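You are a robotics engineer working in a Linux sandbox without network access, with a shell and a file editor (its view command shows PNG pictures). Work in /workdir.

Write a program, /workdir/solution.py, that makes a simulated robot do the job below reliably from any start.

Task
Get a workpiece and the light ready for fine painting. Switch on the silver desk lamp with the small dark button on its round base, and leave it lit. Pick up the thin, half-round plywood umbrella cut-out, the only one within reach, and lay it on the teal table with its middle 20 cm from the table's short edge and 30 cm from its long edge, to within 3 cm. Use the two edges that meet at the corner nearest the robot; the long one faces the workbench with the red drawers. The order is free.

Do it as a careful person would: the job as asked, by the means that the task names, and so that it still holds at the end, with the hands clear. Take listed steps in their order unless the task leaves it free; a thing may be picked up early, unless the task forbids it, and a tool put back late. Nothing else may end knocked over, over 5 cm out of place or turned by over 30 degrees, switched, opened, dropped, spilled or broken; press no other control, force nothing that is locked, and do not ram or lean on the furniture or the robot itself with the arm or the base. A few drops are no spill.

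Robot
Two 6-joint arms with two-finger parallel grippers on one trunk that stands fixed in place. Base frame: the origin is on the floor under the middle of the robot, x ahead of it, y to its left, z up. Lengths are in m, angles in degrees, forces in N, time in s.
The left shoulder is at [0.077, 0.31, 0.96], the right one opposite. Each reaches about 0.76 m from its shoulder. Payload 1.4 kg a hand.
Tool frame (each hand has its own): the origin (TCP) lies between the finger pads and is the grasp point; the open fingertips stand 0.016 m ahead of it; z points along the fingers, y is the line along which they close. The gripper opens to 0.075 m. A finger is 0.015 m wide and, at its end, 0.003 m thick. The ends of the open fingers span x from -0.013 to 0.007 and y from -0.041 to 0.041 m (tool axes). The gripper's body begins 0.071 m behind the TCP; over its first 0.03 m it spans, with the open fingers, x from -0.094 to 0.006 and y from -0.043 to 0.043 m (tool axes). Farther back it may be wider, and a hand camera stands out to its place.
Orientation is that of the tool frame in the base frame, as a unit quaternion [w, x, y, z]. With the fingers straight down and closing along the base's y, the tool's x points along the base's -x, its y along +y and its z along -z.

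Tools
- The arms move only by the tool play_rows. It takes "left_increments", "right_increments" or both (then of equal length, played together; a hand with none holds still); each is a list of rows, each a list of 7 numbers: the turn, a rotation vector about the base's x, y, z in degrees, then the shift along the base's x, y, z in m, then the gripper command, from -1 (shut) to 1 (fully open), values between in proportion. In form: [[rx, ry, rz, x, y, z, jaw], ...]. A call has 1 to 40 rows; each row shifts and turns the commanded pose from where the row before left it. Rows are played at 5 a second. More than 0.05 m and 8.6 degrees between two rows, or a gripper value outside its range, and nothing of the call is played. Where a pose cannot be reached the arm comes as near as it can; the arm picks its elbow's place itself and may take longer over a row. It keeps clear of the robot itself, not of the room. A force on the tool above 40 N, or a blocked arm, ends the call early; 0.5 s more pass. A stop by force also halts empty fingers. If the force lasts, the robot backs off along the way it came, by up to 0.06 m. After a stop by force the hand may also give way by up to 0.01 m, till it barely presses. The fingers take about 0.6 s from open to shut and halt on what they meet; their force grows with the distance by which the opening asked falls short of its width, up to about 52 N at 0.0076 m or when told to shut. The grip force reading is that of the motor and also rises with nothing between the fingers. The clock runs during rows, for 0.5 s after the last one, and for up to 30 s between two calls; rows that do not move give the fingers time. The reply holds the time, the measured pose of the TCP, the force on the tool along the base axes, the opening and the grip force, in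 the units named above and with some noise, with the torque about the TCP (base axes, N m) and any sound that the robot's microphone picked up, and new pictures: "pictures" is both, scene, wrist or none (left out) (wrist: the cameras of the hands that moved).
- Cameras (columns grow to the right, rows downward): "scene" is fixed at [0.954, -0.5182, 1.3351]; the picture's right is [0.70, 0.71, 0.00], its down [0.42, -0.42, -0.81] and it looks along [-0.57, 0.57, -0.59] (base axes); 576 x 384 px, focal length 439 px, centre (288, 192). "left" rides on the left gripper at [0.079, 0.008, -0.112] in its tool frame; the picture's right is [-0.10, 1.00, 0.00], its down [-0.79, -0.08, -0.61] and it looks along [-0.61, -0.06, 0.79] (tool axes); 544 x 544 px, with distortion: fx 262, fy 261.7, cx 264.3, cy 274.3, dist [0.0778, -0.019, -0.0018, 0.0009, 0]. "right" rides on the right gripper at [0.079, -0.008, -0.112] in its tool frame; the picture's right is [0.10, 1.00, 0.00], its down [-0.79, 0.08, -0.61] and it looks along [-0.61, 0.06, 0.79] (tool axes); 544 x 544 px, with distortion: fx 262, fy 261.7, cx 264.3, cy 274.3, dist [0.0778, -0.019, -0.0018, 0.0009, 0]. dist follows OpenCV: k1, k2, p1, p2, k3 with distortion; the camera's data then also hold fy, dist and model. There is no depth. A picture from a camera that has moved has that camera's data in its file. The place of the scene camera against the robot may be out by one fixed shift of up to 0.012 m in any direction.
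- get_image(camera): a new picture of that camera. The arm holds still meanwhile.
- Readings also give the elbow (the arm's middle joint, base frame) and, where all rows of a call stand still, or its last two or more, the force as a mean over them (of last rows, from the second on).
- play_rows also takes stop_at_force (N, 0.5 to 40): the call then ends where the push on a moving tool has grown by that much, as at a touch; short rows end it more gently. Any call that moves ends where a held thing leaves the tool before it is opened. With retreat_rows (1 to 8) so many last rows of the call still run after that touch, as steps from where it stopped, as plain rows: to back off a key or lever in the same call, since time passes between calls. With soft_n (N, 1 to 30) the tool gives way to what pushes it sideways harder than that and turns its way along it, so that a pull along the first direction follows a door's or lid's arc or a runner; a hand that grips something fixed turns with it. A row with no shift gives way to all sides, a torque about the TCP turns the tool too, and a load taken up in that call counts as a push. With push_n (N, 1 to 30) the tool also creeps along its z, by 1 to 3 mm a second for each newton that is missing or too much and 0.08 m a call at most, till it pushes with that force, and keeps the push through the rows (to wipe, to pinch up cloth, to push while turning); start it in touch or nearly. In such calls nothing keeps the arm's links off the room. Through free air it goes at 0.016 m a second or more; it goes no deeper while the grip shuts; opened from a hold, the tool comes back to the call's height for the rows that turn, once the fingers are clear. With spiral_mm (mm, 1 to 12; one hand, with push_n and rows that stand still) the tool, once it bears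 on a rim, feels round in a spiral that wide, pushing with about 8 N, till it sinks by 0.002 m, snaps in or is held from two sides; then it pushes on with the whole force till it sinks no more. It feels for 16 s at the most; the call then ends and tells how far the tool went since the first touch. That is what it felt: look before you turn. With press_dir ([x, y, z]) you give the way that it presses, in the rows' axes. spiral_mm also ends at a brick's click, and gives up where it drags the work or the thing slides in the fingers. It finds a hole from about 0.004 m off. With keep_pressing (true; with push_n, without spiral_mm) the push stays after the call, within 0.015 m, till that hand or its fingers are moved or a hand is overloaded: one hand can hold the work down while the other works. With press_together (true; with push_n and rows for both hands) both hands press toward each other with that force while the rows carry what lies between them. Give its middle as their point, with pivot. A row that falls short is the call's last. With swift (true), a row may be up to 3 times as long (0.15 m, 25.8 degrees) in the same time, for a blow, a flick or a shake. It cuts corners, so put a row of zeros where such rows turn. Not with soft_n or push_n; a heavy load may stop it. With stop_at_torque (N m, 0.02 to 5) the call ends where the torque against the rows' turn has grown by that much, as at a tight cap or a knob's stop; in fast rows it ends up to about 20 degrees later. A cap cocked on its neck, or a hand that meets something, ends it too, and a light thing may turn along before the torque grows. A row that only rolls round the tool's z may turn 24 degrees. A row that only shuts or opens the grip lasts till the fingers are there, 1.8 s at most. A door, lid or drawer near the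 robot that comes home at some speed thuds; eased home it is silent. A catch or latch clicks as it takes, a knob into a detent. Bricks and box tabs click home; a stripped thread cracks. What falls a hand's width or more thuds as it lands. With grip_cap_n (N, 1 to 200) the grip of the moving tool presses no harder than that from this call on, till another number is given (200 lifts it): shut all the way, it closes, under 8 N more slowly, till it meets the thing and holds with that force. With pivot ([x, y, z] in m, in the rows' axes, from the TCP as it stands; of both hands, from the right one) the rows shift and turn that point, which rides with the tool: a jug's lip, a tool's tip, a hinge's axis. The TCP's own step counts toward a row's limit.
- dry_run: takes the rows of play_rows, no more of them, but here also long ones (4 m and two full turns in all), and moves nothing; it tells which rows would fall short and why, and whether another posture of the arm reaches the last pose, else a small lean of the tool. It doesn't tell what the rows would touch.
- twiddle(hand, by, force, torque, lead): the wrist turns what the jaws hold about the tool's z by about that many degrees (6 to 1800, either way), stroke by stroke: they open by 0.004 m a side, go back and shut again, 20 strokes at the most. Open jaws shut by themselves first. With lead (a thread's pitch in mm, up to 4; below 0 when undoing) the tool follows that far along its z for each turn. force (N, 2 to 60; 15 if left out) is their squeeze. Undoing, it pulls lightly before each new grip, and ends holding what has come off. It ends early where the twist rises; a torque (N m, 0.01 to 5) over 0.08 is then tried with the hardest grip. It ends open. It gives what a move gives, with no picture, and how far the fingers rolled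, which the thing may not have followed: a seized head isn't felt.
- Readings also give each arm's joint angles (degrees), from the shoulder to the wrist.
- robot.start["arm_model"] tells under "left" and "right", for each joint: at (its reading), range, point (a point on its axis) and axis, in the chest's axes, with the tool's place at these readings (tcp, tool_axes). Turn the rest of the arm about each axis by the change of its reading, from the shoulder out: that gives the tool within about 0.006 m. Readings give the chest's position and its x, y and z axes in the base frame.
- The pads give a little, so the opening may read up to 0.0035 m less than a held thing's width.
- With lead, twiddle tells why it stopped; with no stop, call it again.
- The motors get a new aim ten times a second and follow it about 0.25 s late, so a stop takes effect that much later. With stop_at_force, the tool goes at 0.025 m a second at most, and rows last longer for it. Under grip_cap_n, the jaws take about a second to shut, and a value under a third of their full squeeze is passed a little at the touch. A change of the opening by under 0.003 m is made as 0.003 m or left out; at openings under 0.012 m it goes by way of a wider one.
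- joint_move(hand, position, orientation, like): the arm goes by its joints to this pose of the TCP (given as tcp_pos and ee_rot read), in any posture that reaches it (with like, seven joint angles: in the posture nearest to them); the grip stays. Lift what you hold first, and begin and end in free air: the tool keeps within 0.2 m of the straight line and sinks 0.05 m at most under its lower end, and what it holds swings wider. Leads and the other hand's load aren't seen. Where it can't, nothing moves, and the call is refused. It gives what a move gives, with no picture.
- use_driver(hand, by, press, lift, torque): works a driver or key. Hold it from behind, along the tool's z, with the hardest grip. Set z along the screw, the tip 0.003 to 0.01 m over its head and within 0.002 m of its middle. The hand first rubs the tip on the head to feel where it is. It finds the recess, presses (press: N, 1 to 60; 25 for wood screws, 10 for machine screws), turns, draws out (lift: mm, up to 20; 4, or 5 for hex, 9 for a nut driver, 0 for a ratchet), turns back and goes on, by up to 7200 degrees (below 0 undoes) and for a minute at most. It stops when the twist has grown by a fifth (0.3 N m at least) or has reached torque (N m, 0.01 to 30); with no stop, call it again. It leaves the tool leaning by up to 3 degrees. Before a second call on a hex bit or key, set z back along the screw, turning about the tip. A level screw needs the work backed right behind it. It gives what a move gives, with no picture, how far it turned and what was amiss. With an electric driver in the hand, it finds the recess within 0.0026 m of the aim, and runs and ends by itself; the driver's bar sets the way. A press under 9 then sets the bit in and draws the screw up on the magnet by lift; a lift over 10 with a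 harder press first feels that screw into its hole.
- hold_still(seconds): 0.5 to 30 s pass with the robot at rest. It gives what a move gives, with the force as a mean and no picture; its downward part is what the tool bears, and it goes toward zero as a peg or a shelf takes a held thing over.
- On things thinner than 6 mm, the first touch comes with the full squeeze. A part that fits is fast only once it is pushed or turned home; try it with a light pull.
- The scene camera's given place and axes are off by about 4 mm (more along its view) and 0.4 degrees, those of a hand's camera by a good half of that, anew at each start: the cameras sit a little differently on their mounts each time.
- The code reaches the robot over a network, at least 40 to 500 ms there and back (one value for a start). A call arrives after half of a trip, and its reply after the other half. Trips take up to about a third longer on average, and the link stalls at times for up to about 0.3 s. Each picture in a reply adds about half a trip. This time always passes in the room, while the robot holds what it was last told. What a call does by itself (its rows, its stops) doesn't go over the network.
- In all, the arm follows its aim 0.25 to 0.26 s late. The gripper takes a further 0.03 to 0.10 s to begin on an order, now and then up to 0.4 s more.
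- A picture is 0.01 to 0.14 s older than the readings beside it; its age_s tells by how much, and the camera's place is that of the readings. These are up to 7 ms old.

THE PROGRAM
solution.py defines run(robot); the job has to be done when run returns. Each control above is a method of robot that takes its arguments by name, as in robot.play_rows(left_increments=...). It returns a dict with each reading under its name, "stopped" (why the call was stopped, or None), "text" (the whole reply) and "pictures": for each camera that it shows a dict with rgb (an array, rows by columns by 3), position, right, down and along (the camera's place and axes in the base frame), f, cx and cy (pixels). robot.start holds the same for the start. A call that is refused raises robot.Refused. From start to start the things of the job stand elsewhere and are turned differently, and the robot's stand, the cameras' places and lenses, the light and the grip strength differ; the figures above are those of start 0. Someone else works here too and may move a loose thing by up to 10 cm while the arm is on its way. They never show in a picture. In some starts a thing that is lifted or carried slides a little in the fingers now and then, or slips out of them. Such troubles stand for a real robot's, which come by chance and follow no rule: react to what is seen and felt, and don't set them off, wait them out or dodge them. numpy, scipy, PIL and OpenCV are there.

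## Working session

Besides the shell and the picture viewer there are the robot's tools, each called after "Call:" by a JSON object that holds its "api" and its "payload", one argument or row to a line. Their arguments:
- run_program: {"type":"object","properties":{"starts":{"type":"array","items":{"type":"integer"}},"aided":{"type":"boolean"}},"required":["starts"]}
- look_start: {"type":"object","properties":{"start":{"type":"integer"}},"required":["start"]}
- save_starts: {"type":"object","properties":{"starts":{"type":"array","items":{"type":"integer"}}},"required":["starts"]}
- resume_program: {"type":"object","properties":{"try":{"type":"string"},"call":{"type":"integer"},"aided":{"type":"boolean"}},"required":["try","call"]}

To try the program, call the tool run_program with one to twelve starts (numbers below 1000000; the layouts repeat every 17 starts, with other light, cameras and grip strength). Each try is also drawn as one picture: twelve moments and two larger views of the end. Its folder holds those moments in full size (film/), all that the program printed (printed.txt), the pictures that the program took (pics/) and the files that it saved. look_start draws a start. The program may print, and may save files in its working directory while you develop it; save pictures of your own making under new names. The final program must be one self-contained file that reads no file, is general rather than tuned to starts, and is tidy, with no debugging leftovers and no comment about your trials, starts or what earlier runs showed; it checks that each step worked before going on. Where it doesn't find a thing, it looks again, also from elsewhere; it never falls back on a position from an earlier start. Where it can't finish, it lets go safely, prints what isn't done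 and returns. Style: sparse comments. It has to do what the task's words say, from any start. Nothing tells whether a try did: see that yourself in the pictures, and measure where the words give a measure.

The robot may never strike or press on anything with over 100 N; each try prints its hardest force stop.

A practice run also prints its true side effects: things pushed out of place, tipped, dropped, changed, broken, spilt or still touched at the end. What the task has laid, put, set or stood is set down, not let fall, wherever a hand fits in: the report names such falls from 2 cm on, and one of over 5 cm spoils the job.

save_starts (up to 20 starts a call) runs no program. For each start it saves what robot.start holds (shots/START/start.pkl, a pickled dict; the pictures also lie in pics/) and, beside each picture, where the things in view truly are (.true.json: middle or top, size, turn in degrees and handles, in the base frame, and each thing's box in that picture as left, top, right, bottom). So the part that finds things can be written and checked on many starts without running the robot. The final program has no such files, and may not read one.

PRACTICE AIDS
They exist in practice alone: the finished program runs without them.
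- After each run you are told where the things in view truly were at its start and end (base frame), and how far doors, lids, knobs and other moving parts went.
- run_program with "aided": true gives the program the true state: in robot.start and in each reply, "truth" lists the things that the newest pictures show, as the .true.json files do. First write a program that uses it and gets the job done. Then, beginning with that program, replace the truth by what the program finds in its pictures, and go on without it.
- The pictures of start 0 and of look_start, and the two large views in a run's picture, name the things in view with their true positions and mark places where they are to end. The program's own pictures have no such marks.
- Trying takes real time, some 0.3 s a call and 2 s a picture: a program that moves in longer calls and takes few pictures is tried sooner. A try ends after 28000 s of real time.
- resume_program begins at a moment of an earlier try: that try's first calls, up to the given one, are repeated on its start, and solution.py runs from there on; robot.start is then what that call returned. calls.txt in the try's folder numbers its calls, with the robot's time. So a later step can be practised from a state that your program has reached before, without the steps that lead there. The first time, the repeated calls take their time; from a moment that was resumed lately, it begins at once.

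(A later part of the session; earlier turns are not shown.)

View /workdir/out/a.png

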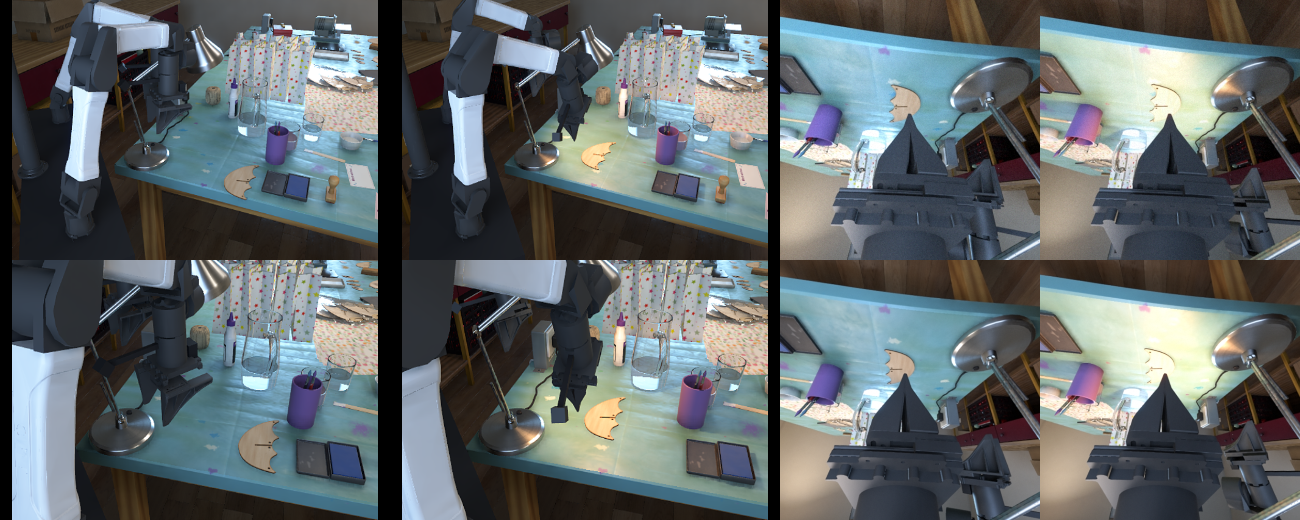

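Call:
{"api": "run_program", "payload": {
  "starts": [51001,62347,73310,84562,95123,106789,217456,328901,439015,550277,661839,772460],
  "aided": false
}}

```text
start 51001: the program ran to its end; ended at 105 s after 51 calls; force stops 0; side effects: none; picture: runs/034_start51001/film.png
truly, at the start (base frame, m): desk lamp switch middle [0.403, 0.143, 0.782], slid to -0.0 (shut 0.0, open 0.002); wooden umbrella middle [0.607, -0.151, 0.761], turned 45.0 degrees; craft table middle [1.496, 0.413, 0.739], turned 45.0 degrees; desk lamp middle [0.466, 0.085, 0.988], turned 80.0 degrees; desk lamp cord middle [0.546, 0.277, 0.768]
truly, at the end (base frame, m): desk lamp switch middle [0.403, 0.143, 0.782], slid to -0.0 (shut 0.0, open 0.002); wooden umbrella middle [0.595, 0.049, 0.761], turned 46.0 degrees; craft table middle [1.496, 0.413, 0.739], turned 45.0 degrees; desk lamp middle [0.466, 0.085, 0.988], turned 80.0 degrees; desk lamp cord middle [0.546, 0.277, 0.768]; desk lamp plug middle [0.624, 0.366, 0.845], turned 45.0 degrees; art brush middle [0.782, -0.114, 0.853], turned 43.0 degrees; art brush middle [0.791, -0.123, 0.853], turned 47.0 degrees; brush pot middle [0.799, -0.106, 0.818], turned 45.0 degrees; ink pad middle [0.743, -0.248, 0.768], turned 45.0 degrees; glue bottle middle [0.82, 0.254, 0.847], turned 55.0 degrees; water jug middle [0.813, 0.078, 0.865], turned -115.0 degrees; ball of twine middle [0.799, 0.417, 0.795], turned 45.0 degrees
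truly, parts that move: desk lamp switch slides from 0 (shut) to 2 (open) mm: -0 at the start, -0 to 0.9 on the way, -0 at the end
The cut-out lies 20.4 cm from the short edge and 29.2 cm from the long edge.
The lamp is lit.

start 62347: the program ran to its end; ended at 89 s after 51 calls; force stops 0; side effects: none; picture: runs/034_start62347/film.png
truly, at the start (base frame, m): desk lamp switch middle [0.333, 0.143, 0.782], slid to -0.0 (shut 0.0, open 0.002); wooden umbrella middle [0.552, -0.163, 0.761], turned 45.0 degrees; craft table middle [1.426, 0.413, 0.739], turned 45.0 degrees; desk lamp middle [0.395, 0.085, 0.988], turned 80.0 degrees; desk lamp cord middle [0.475, 0.277, 0.768]; desk lamp plug middle [0.553, 0.366, 0.845], turned 45.0 degrees; art brush middle [0.712, -0.114, 0.853], turned 44.0 degrees; water jug middle [0.742, 0.078, 0.865], turned -115.0 degrees; art brush middle [0.721, -0.123, 0.853], turned 46.0 degrees; glue bottle middle [0.75, 0.254, 0.847], turned 55.0 degrees
truly, at the end (base frame, m): desk lamp switch middle [0.333, 0.143, 0.782], slid to -0.0 (shut 0.0, open 0.002); wooden umbrella middle [0.52, 0.038, 0.761], turned 44.0 degrees; craft table middle [1.426, 0.413, 0.739], turned 45.0 degrees; desk lamp middle [0.395, 0.085, 0.988], turned 80.0 degrees; desk lamp cord middle [0.475, 0.277, 0.768]; desk lamp plug middle [0.553, 0.366, 0.845], turned 45.0 degrees; art brush middle [0.712, -0.114, 0.853], turned 43.0 degrees; art brush middle [0.721, -0.123, 0.853], turned 47.0 degrees; brush pot middle [0.728, -0.106, 0.818], turned 45.0 degrees; ink pad middle [0.672, -0.248, 0.768], turned 45.0 degrees; glue bottle middle [0.75, 0.254, 0.847], turned 55.0 degrees; water jug middle [0.742, 0.078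, 0.865], turned -115.0 degrees; ball of twine middle [0.728, 0.417, 0.795], turned 45.0 degrees
truly, parts that move: desk lamp switch slides from 0 (shut) to 2 (open) mm: -0 at the start, -0 to 0.8 on the way, -0 at the end
The cut-out lies 19.2 cm from the short edge and 29.6 cm from the long edge.
The lamp is lit.

start 73310: the program ran to its end; ended at 89 s after 50 calls; force stops 0; side effects: none; picture: runs/034_start73310/film.png
truly, at the start (base frame, m): desk lamp switch middle [0.333, 0.143, 0.782], slid to -0.0 (shut 0.0, open 0.002); wooden umbrella middle [0.593, -0.103, 0.761], turned 45.0 degrees; craft table middle [1.426, 0.413, 0.739], turned 45.0 degrees; desk lamp middle [0.395, 0.085, 0.988], turned 80.0 degrees; desk lamp cord middle [0.475, 0.277, 0.768]; desk lamp plug middle [0.553, 0.366, 0.845], turned 45.0 degrees; art brush middle [0.712, -0.114, 0.853], turned 44.0 degrees; art brush middle [0.721, -0.123, 0.853], turned 46.0 degrees
truly, at the end (base frame, m): desk lamp switch middle [0.333, 0.143, 0.782], slid to -0.0 (shut 0.0, open 0.002); wooden umbrella middle [0.53, 0.04, 0.761], turned 45.0 degrees; craft table middle [1.426, 0.413, 0.739], turned 45.0 degrees; desk lamp middle [0.395, 0.085, 0.988], turned 80.0 degrees; desk lamp cord middle [0.475, 0.277, 0.768]; desk lamp plug middle [0.553, 0.366, 0.845], turned 45.0 degrees; art brush middle [0.712, -0.114, 0.853], turned 43.0 degrees; art brush middle [0.721, -0.123, 0.853], turned 47.0 degrees; brush pot middle [0.728, -0.106, 0.818], turned 45.0 degrees; ink pad middle [0.672, -0.248, 0.768], turned 45.0 degrees; glue bottle middle [0.75, 0.254, 0.847], turned 55.0 degrees; water jug middle [0.742, 0.078, 0.865], turned -115.0 degrees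; ball of twine middle [0.728, 0.417, 0.795], turned 45.0 degrees
truly, parts that move: desk lamp switch slides from 0 (shut) to 2 (open) mm: -0 at the start, -0 to 1.1 on the way, -0 at the end
The cut-out lies 20.1 cm from the short edge and 30.3 cm from the long edge.
The lamp is lit.

start 84562: the program ran to its end; ended at 94 s after 50 calls; force stops 0; side effects: none; picture: runs/034_start84562/film.png
truly, at the start (base frame, m): desk lamp switch middle [0.368, 0.108, 0.782], slid to -0.0 (shut 0.0, open 0.002); wooden umbrella middle [0.592, -0.17, 0.761], turned 45.0 degrees; craft table middle [1.461, 0.377, 0.739], turned 45.0 degrees; desk lamp middle [0.431, 0.05, 0.988], turned 80.0 degrees; desk lamp cord middle [0.511, 0.241, 0.768]; desk lamp plug middle [0.588, 0.331, 0.845], turned 45.0 degrees; glue bottle middle [0.785, 0.219, 0.847], turned 55.0 degrees
truly, at the end (base frame, m): desk lamp switch middle [0.368, 0.108, 0.782], slid to -0.0 (shut 0.0, open 0.002); wooden umbrella middle [0.558, 0.009, 0.761], turned 43.0 degrees; craft table middle [1.461, 0.377, 0.739], turned 45.0 degrees; desk lamp middle [0.431, 0.05, 0.988], turned 80.0 degrees; desk lamp cord middle [0.511, 0.241, 0.768]; desk lamp plug middle [0.588, 0.331, 0.845], turned 45.0 degrees; art brush middle [0.747, -0.149, 0.853], turned 43.0 degrees; art brush middle [0.756, -0.158, 0.853], turned 47.0 degrees; brush pot middle [0.764, -0.142, 0.818], turned 45.0 degrees; ink pad middle [0.707, -0.283, 0.768], turned 45.0 degrees; glue bottle middle [0.785, 0.219, 0.847], turned 55.0 degrees; water jug middle [0.778, 0.042, 0.865], turned -115.0 degrees
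truly, parts that move: desk lamp switch slides from 0 (shut) to 2 (open) mm: -0 at the start, -0 to 1.8 on the way, -0 at the end
The cut-out lies 19.9 cm from the short edge and 29.4 cm from the long edge.
The lamp is lit.

start 95123: the program ran to its end; ended at 89 s after 51 calls; force stops 0; side effects: none; picture: runs/034_start95123/film.png
truly, at the start (base frame, m): desk lamp switch middle [0.333, 0.143, 0.782], slid to -0.0 (shut 0.0, open 0.002); wooden umbrella middle [0.552, -0.163, 0.761], turned 45.0 degrees; craft table middle [1.426, 0.413, 0.739], turned 45.0 degrees; desk lamp middle [0.395, 0.085, 0.988], turned 80.0 degrees; desk lamp cord middle [0.475, 0.277, 0.768]; desk lamp plug middle [0.553, 0.366, 0.845], turned 45.0 degrees; art brush middle [0.712, -0.114, 0.853], turned 44.0 degrees; art brush middle [0.721, -0.123, 0.853], turned 46.0 degrees; brush pot middle [0.728, -0.106, 0.818], turned 45.0 degrees; ink pad middle [0.672, -0.248, 0.768], turned 45.0 degrees
truly, at the end (base frame, m): desk lamp switch middle [0.333, 0.143, 0.782], slid to -0.0 (shut 0.0, open 0.002); wooden umbrella middle [0.521, 0.04, 0.761], turned 45.0 degrees; craft table middle [1.426, 0.413, 0.739], turned 45.0 degrees; desk lamp middle [0.395, 0.085, 0.988], turned 80.0 degrees; desk lamp cord middle [0.475, 0.277, 0.768]; desk lamp plug middle [0.553, 0.366, 0.845], turned 45.0 degrees; art brush middle [0.712, -0.114, 0.853], turned 43.0 degrees; art brush middle [0.721, -0.123, 0.853], turned 47.0 degrees; brush pot middle [0.728, -0.106, 0.818], turned 45.0 degrees; ink pad middle [0.672, -0.248, 0.768], turned 45.0 degrees; glue bottle middle [0.75, 0.254, 0.847], turned 55.0 degrees; water jug middle [0.742, 0.078, 0.865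], turned -115.0 degrees; ball of twine middle [0.728, 0.417, 0.795], turned 45.0 degrees
truly, parts that move: desk lamp switch slides from 0 (shut) to 2 (open) mm: -0 at the start, -0 to 1.2 on the way, -0 at the end
The cut-out lies 19.4 cm from the short edge and 29.5 cm from the long edge.
The lamp is lit.

start 106789: the program ran to its end; ended at 86 s after 49 calls; force stops 0; side effects: none; picture: runs/034_start106789/film.png
truly, at the start (base frame, m): desk lamp switch middle [0.368, 0.108, 0.782], slid to -0.0 (shut 0.0, open 0.002); wooden umbrella middle [0.588, -0.187, 0.761], turned 45.0 degrees; craft table middle [1.461, 0.377, 0.739], turned 45.0 degrees; desk lamp middle [0.431, 0.05, 0.988], turned 80.0 degrees; desk lamp cord middle [0.511, 0.241, 0.768]; art brush middle [0.747, -0.149, 0.853], turned 44.0 degrees; art brush middle [0.756, -0.158, 0.853], turned 46.0 degrees; ink pad middle [0.707, -0.283, 0.768], turned 45.0 degrees; brush pot middle [0.764, -0.142, 0.818], turned 45.0 degrees
truly, at the end (base frame, m): desk lamp switch middle [0.368, 0.108, 0.782], slid to -0.0 (shut 0.0, open 0.002); wooden umbrella middle [0.552, 0.001, 0.761], turned 44.0 degrees; craft table middle [1.461, 0.377, 0.739], turned 45.0 degrees; desk lamp middle [0.431, 0.05, 0.988], turned 80.0 degrees; desk lamp cord middle [0.511, 0.241, 0.768]; desk lamp plug middle [0.588, 0.331, 0.845], turned 45.0 degrees; art brush middle [0.747, -0.149, 0.853], turned 43.0 degrees; art brush middle [0.756, -0.158, 0.853], turned 47.0 degrees; brush pot middle [0.764, -0.142, 0.818], turned 45.0 degrees; ink pad middle [0.707, -0.283, 0.768], turned 45.0 degrees; glue bottle middle [0.785, 0.219, 0.847], turned 55.0 degrees; water jug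 middle [0.778, 0.042, 0.865], turned -115.0 degrees
truly, parts that move: desk lamp switch slides from 0 (shut) to 2 (open) mm: -0 at the start, -0 to 0.8 on the way, -0 at the end
The cut-out lies 18.9 cm from the short edge and 29.5 cm from the long edge.
The lamp is lit.

start 217456: the program ran to its end; ended at 93 s after 49 calls; force stops 0; side effects: none; picture: runs/034_start217456/film.png
truly, at the start (base frame, m): desk lamp switch middle [0.333, 0.143, 0.782], slid to -0.0 (shut 0.0, open 0.002); wooden umbrella middle [0.603, -0.082, 0.761], turned 45.0 degrees; craft table middle [1.426, 0.413, 0.739], turned 45.0 degrees; desk lamp middle [0.395, 0.085, 0.988], turned 80.0 degrees; desk lamp cord middle [0.475, 0.277, 0.768]; desk lamp plug middle [0.553, 0.366, 0.845], turned 45.0 degrees; art brush middle [0.712, -0.114, 0.853], turned 44.0 degrees; art brush middle [0.721, -0.123, 0.853], turned 46.0 degrees; ink pad middle [0.672, -0.248, 0.768], turned 45.0 degrees; brush pot middle [0.728, -0.106, 0.818], turned 45.0 degrees; glue bottle middle [0.75, 0.254, 0.847], turned 55.0 degrees; water jug middle [0.742, 0.078, 0.865], turned -115.0 degrees
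truly, at the end (base frame, m): desk lamp switch middle [0.333, 0.143, 0.782], slid to -0.0 (shut 0.0, open 0.002); wooden umbrella middle [0.52, 0.039, 0.761], turned 45.0 degrees; craft table middle [1.426, 0.413, 0.739], turned 45.0 degrees; desk lamp middle [0.395, 0.085, 0.988], turned 80.0 degrees; desk lamp cord middle [0.475, 0.277, 0.768]; desk lamp plug middle [0.553, 0.366, 0.845], turned 45.0 degrees; art brush middle [0.712, -0.114, 0.853], turned 43.0 degrees; art brush middle [0.721, -0.123, 0.853], turned 47.0 degrees; brush pot middle [0.728, -0.106, 0.818], turned 45.0 degrees; ink pad middle [0.672, -0.248, 0.768], turned 45.0 degrees; glue bottle middle [0.75, 0.254, 0.847], turned 55.0 degrees; water jug middle [0.742, 0.078, 0.865], turned -115.0 degrees; ball of twine middle [0.728, 0.417, 0.795], turned 45.0 degrees
truly, parts that move: desk lamp switch slides from 0 (shut) to 2 (open) mm: -0 at the start, -0 to 0.8 on the way, -0 at the end
The cut-out lies 19.3 cm from the short edge and 29.5 cm from the long edge.
The lamp is lit.

start 328901: the program ran to its end; ended at 97 s after 52 calls; force stops 0; side effects: none; picture: runs/034_start328901/film.png
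truly, at the start (base frame, m): desk lamp switch middle [0.333, 0.143, 0.782], slid to -0.0 (shut 0.0, open 0.002); wooden umbrella middle [0.563, -0.134, 0.761], turned 45.0 degrees; craft table middle [1.426, 0.413, 0.739], turned 45.0 degrees; desk lamp middle [0.395, 0.085, 0.988], turned 80.0 degrees; desk lamp cord middle [0.475, 0.277, 0.768]; desk lamp plug middle [0.553, 0.366, 0.845], turned 45.0 degrees; art brush middle [0.712, -0.114, 0.853], turned 44.0 degrees; art brush middle [0.721, -0.123, 0.853], turned 46.0 degrees; water jug middle [0.742, 0.078, 0.865], turned -115.0 degrees; glue bottle middle [0.75, 0.254, 0.847], turned 55.0 degrees; brush pot middle [0.728, -0.106, 0.818], turned 45.0 degrees; ink pad middle [0.672, -0.248, 0.768], turned 45.0 degrees
truly, at the end (base frame, m): desk lamp switch middle [0.333, 0.143, 0.782], slid to -0.0 (shut 0.0, open 0.002); wooden umbrella middle [0.53, 0.041, 0.761], turned 47.0 degrees; craft table middle [1.426, 0.413, 0.739], turned 45.0 degrees; desk lamp middle [0.395, 0.085, 0.988], turned 80.0 degrees; desk lamp cord middle [0.475, 0.277, 0.768]; desk lamp plug middle [0.553, 0.366, 0.845], turned 45.0 degrees; art brush middle [0.712, -0.114, 0.853], turned 43.0 degrees; art brush middle [0.721, -0.123, 0.853], turned 47.0 degrees; brush pot middle [0.728, -0.106, 0.818], turned 45.0 degrees; ink pad middle [0.672, -0.248, 0.768], turned 45.0 degrees; glue bottle middle [0.75, 0.254, 0.847], turned 55.0 degrees; water jug middle [0.742, 0.078, 0.865], turned -115.0 degrees; ball of twine middle [0.728, 0.417, 0.795], turned 45.0 degrees
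truly, parts that move: desk lamp switch slides from 0 (shut) to 2 (open) mm: -0 at the start, -0 to 2 on the way, -0 at the end
The cut-out lies 20.2 cm from the short edge and 30.1 cm from the long edge.
The lamp is lit.

start 439015: the program ran to its end; ended at 110 s after 61 calls; force stops 0; side effects: none; picture: runs/034_start439015/film.png
truly, at the start (base frame, m): desk lamp switch middle [0.368, 0.108, 0.782], slid to -0.0 (shut 0.0, open 0.002); wooden umbrella middle [0.597, -0.199, 0.761], turned 45.0 degrees; craft table middle [1.461, 0.377, 0.739], turned 45.0 degrees; desk lamp middle [0.431, 0.05, 0.988], turned 80.0 degrees; desk lamp cord middle [0.511, 0.241, 0.768]; desk lamp plug middle [0.588, 0.331, 0.845], turned 45.0 degrees; glue bottle middle [0.785, 0.219, 0.847], turned 55.0 degrees; water jug middle [0.778, 0.042, 0.865], turned -115.0 degrees
truly, at the end (base frame, m): desk lamp switch middle [0.368, 0.108, 0.782], slid to -0.0 (shut 0.0, open 0.002); wooden umbrella middle [0.566, 0.006, 0.761], turned 43.0 degrees; craft table middle [1.461, 0.377, 0.739], turned 45.0 degrees; desk lamp middle [0.431, 0.05, 0.988], turned 80.0 degrees; desk lamp cord middle [0.511, 0.241, 0.768]; desk lamp plug middle [0.588, 0.331, 0.845], turned 45.0 degrees; art brush middle [0.747, -0.149, 0.853], turned 43.0 degrees; art brush middle [0.756, -0.158, 0.853], turned 47.0 degrees; brush pot middle [0.764, -0.142, 0.818], turned 45.0 degrees; ink pad middle [0.707, -0.283, 0.768], turned 45.0 degrees; glue bottle middle [0.785, 0.219, 0.847], turned 55.0 degrees
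truly, parts that move: desk lamp switch slides from 0 (shut) to 2 (open) mm: -0 at the start, -0 to 1.4 on the way, -0 at the end
The cut-out lies 20.2 cm from the short edge and 30.2 cm from the long edge.
The lamp is lit.

start 550277: the program ran to its end; ended at 101 s after 49 calls; force stops 0; side effects: none; picture: runs/034_start550277/film.png
truly, at the start (base frame, m): desk lamp switch middle [0.368, 0.108, 0.782], slid to -0.0 (shut 0.0, open 0.002); wooden umbrella middle [0.592, -0.17, 0.761], turned 45.0 degrees; craft table middle [1.461, 0.377, 0.739], turned 45.0 degrees; desk lamp middle [0.431, 0.05, 0.988], turned 80.0 degrees; desk lamp cord middle [0.511, 0.241, 0.768]; desk lamp plug middle [0.588, 0.331, 0.845], turned 45.0 degrees
truly, at the end (base frame, m): desk lamp switch middle [0.368, 0.108, 0.782], slid to -0.0 (shut 0.0, open 0.002); wooden umbrella middle [0.56, 0.001, 0.761], turned 44.0 degrees; craft table middle [1.461, 0.377, 0.739], turned 45.0 degrees; desk lamp middle [0.431, 0.05, 0.988], turned 80.0 degrees; desk lamp cord middle [0.511, 0.241, 0.768]; desk lamp plug middle [0.588, 0.331, 0.845], turned 45.0 degrees; art brush middle [0.747, -0.149, 0.853], turned 43.0 degrees; art brush middle [0.756, -0.158, 0.853], turned 47.0 degrees; brush pot middle [0.764, -0.142, 0.818], turned 45.0 degrees; ink pad middle [0.707, -0.283, 0.768], turned 45.0 degrees; glue bottle middle [0.785, 0.219, 0.847], turned 55.0 degrees; water jug middle [0.778, 0.042, 0.865], turned -115.0 degrees; ball of twine middle [0.764, 0.382, 0.795], turned 45.0 degrees
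truly, parts that move: desk lamp switch slides from 0 (shut) to 2 (open) mm: -0 at the start, -0 to 0.9 on the way, -0 at the end
The cut-out lies 19.5 cm from the short edge and 30.1 cm from the long edge.
The lamp is lit.

start 661839: the program ran to its end; ended at 111 s after 59 calls; force stops 0; side effects: none; picture: runs/034_start661839/film.png
truly, at the start (base frame, m): desk lamp switch middle [0.368, 0.108, 0.782], slid to -0.0 (shut 0.0, open 0.002); wooden umbrella middle [0.588, -0.187, 0.761], turned 45.0 degrees; craft table middle [1.461, 0.377, 0.739], turned 45.0 degrees; desk lamp middle [0.431, 0.05, 0.988], turned 80.0 degrees; desk lamp cord middle [0.511, 0.241, 0.768]; desk lamp plug middle [0.588, 0.331, 0.845], turned 45.0 degrees
truly, at the end (base frame, m): desk lamp switch middle [0.368, 0.108, 0.782], slid to -0.0 (shut 0.0, open 0.002); wooden umbrella middle [0.548, -0.001, 0.761], turned 41.0 degrees; craft table middle [1.461, 0.377, 0.739], turned 45.0 degrees; desk lamp middle [0.431, 0.05, 0.988], turned 80.0 degrees; desk lamp cord middle [0.511, 0.241, 0.768]; desk lamp plug middle [0.588, 0.331, 0.845], turned 45.0 degrees; art brush middle [0.747, -0.149, 0.853], turned 43.0 degrees; art brush middle [0.756, -0.158, 0.853], turned 47.0 degrees; brush pot middle [0.764, -0.142, 0.818], turned 45.0 degrees; ink pad middle [0.707, -0.283, 0.768], turned 45.0 degrees; glue bottle middle [0.785, 0.219, 0.847], turned 55.0 degrees; water jug middle [0.778, 0.042, 0.865], turned -115.0 degrees; ball of twine middle [0.764, 0.382, 0.795], turned 45.0 degrees
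truly, parts that move: desk lamp switch slides from 0 (shut) to 2 (open) mm: -0 at the start, -0 to 1.7 on the way, -0 at the end
The cut-out lies 18.5 cm from the short edge and 29.3 cm from the long edge.
The lamp is lit.

start 772460: the program ran to its end; ended at 96 s after 49 calls; force stops 0; side effects: none; picture: runs/034_start772460/film.png
truly, at the start (base frame, m): desk lamp switch middle [0.368, 0.108, 0.782], slid to -0.0 (shut 0.0, open 0.002); wooden umbrella middle [0.576, -0.185, 0.761], turned 45.0 degrees; craft table middle [1.461, 0.377, 0.739], turned 45.0 degrees; desk lamp cord middle [0.511, 0.241, 0.768]; desk lamp middle [0.431, 0.05, 0.988], turned 80.0 degrees; art brush middle [0.747, -0.149, 0.853], turned 44.0 degrees; art brush middle [0.756, -0.158, 0.853], turned 46.0 degrees; ball of twine middle [0.764, 0.382, 0.795], turned 45.0 degrees; glue bottle middle [0.785, 0.219, 0.847], turned 55.0 degrees; ink pad middle [0.707, -0.283, 0.768], turned 45.0 degrees; brush pot middle [0.764, -0.142, 0.818], turned 45.0 degrees
truly, at the end (base frame, m): desk lamp switch middle [0.368, 0.108, 0.782], slid to -0.0 (shut 0.0, open 0.002); wooden umbrella middle [0.56, 0.007, 0.761], turned 45.0 degrees; craft table middle [1.461, 0.377, 0.739], turned 45.0 degrees; desk lamp middle [0.431, 0.05, 0.988], turned 80.0 degrees; desk lamp cord middle [0.511, 0.241, 0.768]; desk lamp plug middle [0.588, 0.331, 0.845], turned 45.0 degrees; art brush middle [0.747, -0.149, 0.853], turned 43.0 degrees; art brush middle [0.756, -0.158, 0.853], turned 47.0 degrees; brush pot middle [0.764, -0.142, 0.818], turned 45.0 degrees; ink pad middle [0.707, -0.283, 0.768], turned 45.0 degrees; glue bottle middle [0.785, 0.219,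 0.847], turned 55.0 degrees; water jug middle [0.778, 0.042, 0.865], turned -115.0 degrees; ball of twine middle [0.764, 0.382, 0.795], turned 45.0 degrees
truly, parts that move: desk lamp switch slides from 0 (shut) to 2 (open) mm: -0 at the start, -0 to 0.8 on the way, -0 at the end
The cut-out lies 19.9 cm from the short edge and 29.8 cm from the long edge.
The lamp is lit.
```

```bash
cd /workdir; cmp solution.py dev/sol.py && echo same; ls -d runs/034* ; ls runs/034_start51001 runs/034_start51001/film; python3 - <<'E'
import glob
from PIL import Image
ds=sorted(glob.glob('runs/034_start*'))
im=Image.open(ds[0]+'/film.png'); print(im.size)
E
```

```text
same
runs/034_start106789
runs/034_start217456
runs/034_start328901
runs/034_start439015
runs/034_start51001
runs/034_start550277
runs/034_start62347
runs/034_start661839
runs/034_start73310
runs/034_start772460
runs/034_start84562
runs/034_start95123
runs/034_start51001:
calls.txt
film
film.png
pics
printed.txt
solution.py

runs/034_start51001/film:
00_0s.png
01_17s.png
02_22s.png
03_35s.png
04_44s.png
05_57s.png
06_63s.png
07_76s.png
08_82s.png
09_93s.png
10_98s.png
11_105s.png
(1280, 1000)
```

```bash
cd /workdir; python3 - <<'E'
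import glob
from PIL import Image, ImageDraw
ds=sorted(glob.glob('runs/034_start*'))
W,H=480,320
m=Image.new('RGB',(W*4,H*3))
for i,d in enumerate(ds):
    f=sorted(glob.glob(d+'/film/*.png'))[-1]
    im=Image.open(f).convert('RGB').resize((W,H))
    ImageDraw.Draw(im).text((4,4),d.split('start')[1],fill=(255,255,0))
    m.paste(im,((i%4)*W,(i//4)*H))
m.save('dev/end034.png')
m=Image.new('RGB',(450*4,300*3))
for i,d in enumerate(ds):
    im=Image.open(d+'/film.png').convert('RGB').crop((970,400,1270,600)).resize((450,300))
    m.paste(im,((i%4)*450,(i//4)*300))
m.save('dev/end034b.png')
E
for d in runs/034_start*; do echo $d; cat $d/printed.txt; done
```

```text
runs/034_start106789
The cut-out lies 18.9 cm from the short edge and 29.5 cm from the long edge.
The lamp is lit.
runs/034_start217456
The cut-out lies 19.3 cm from the short edge and 29.5 cm from the long edge.
The lamp is lit.
runs/034_start328901
The cut-out lies 20.2 cm from the short edge and 30.1 cm from the long edge.
The lamp is lit.
runs/034_start439015
The cut-out lies 20.2 cm from the short edge and 30.2 cm from the long edge.
The lamp is lit.
runs/034_start51001
The cut-out lies 20.4 cm from the short edge and 29.2 cm from the long edge.
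The lamp is lit.
runs/034_start550277
The cut-out lies 19.5 cm from the short edge and 30.1 cm from the long edge.
The lamp is lit.
runs/034_start62347
The cut-out lies 19.2 cm from the short edge and 29.6 cm from the long edge.
The lamp is lit.
runs/034_start661839
The cut-out lies 18.5 cm from the short edge and 29.3 cm from the long edge.
The lamp is lit.
runs/034_start73310
The cut-out lies 20.1 cm from the short edge and 30.3 cm from the long edge.
The lamp is lit.
runs/034_start772460
The cut-out lies 19.9 cm from the short edge and 29.8 cm from the long edge.
The lamp is lit.
runs/034_start84562
The cut-out lies 19.9 cm from the short edge and 29.4 cm from the long edge.
The lamp is lit.
runs/034_start95123
The cut-out lies 19.4 cm from the short edge and 29.5 cm from the long edge.
The lamp is lit.
```

View /workdir/dev/end034.png

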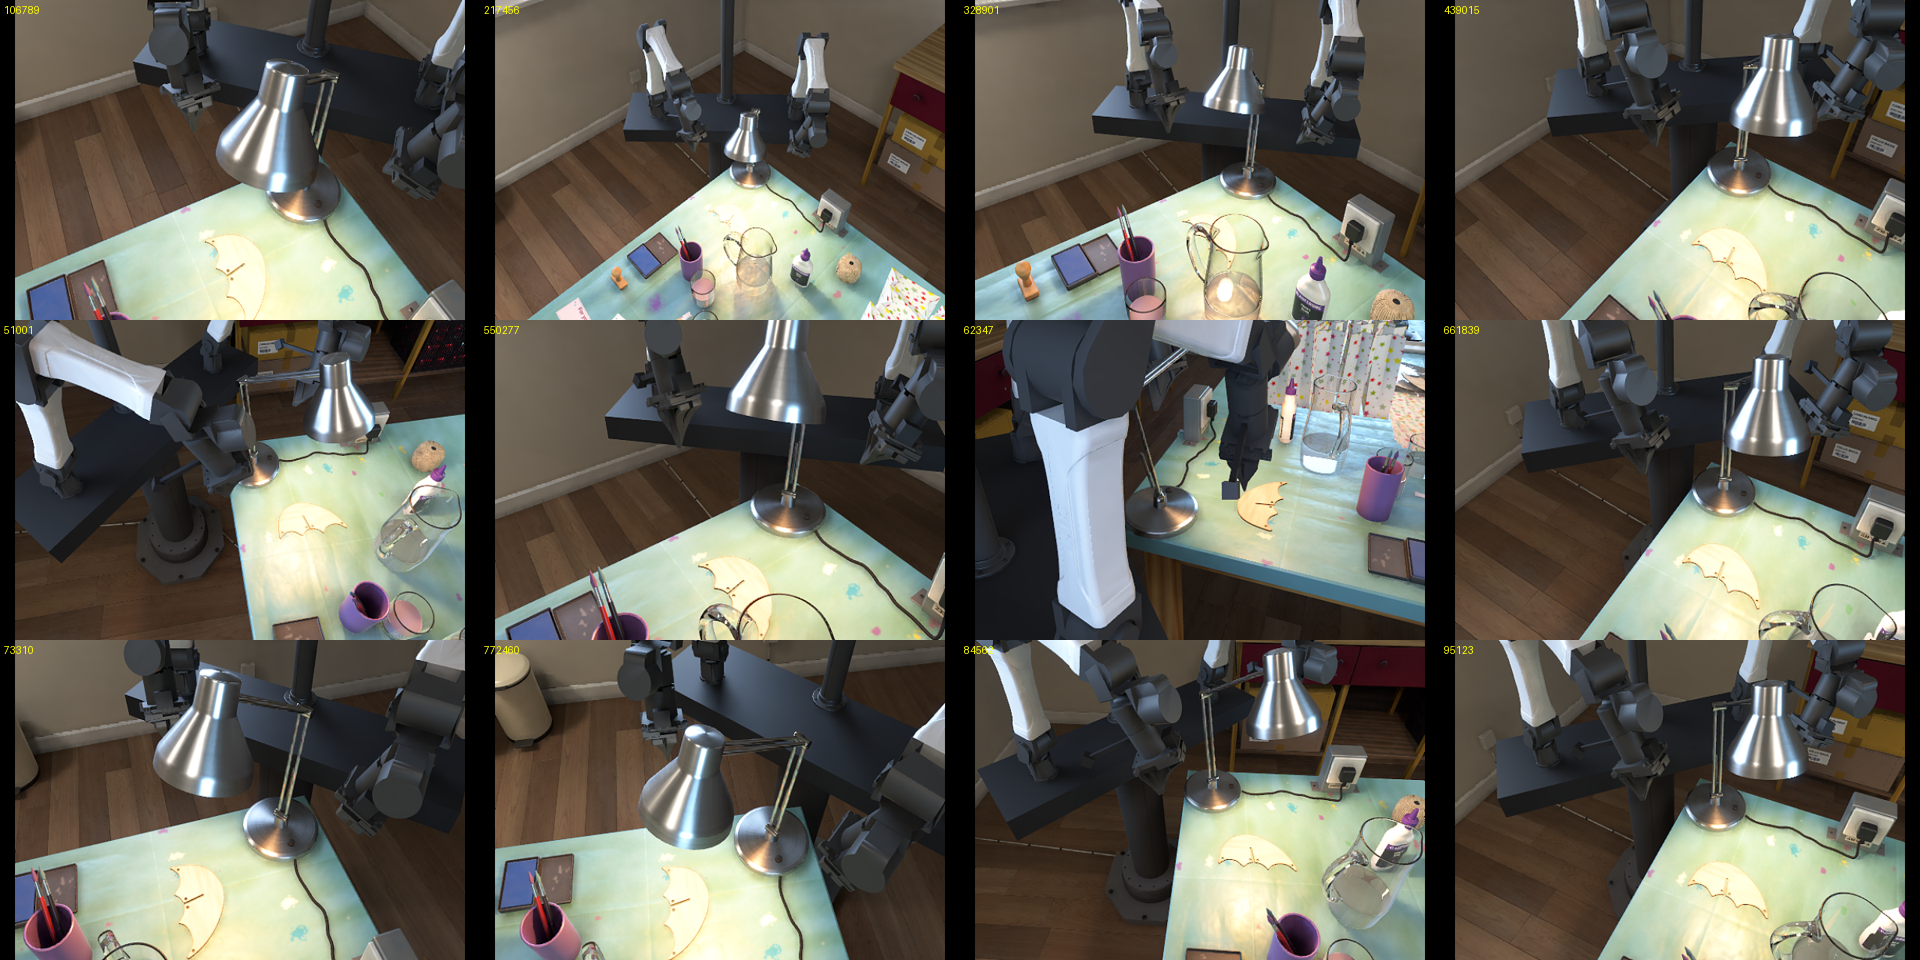

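```bash
cd /workdir; python3 - <<'E'
import glob
from PIL import Image
d='runs/034_start62347'
f=sorted(glob.glob(d+'/film/*.png'))
r=sorted(glob.glob(d+'/pics/*_right.png'))
print(f[0],f[-1],r[-2:])
ims=[Image.open(x).convert('RGB') for x in (f[0],f[-1],r[-2],r[-1])]
m=Image.new('RGB',(1200,950))
m.paste(ims[0].resize((600,400)),(0,0)); m.paste(ims[1].resize((600,400)),(600,0))
m.paste(ims[2],(0,400)); m.paste(ims[3],(600,400))
m.save('dev/chk62347.png')
E
```

```text
runs/034_start62347/film/00_0s.png runs/034_start62347/film/11_89s.png ['runs/034_start62347/pics/044_right.png', 'runs/034_start62347/pics/064_right.png']
```

View /workdir/dev/chk62347.png

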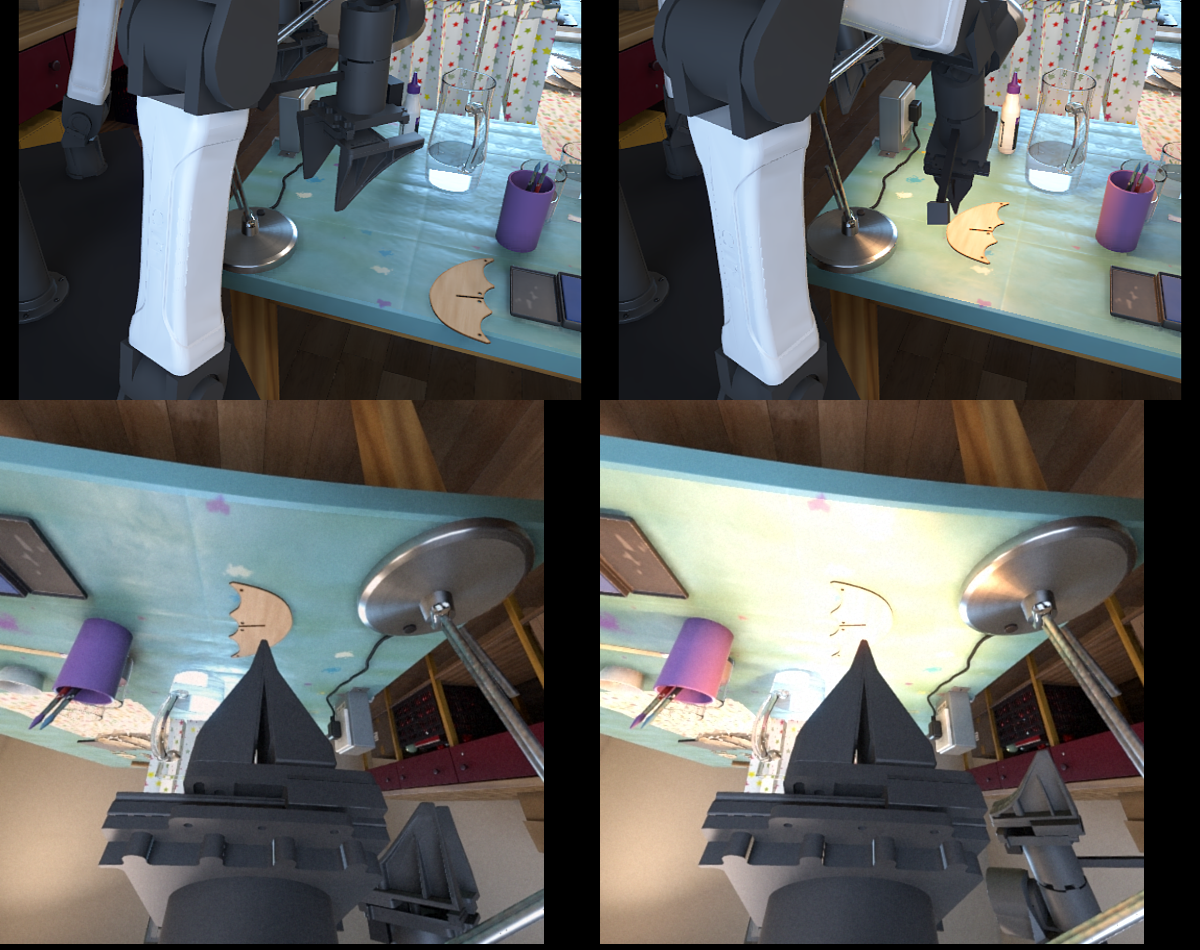

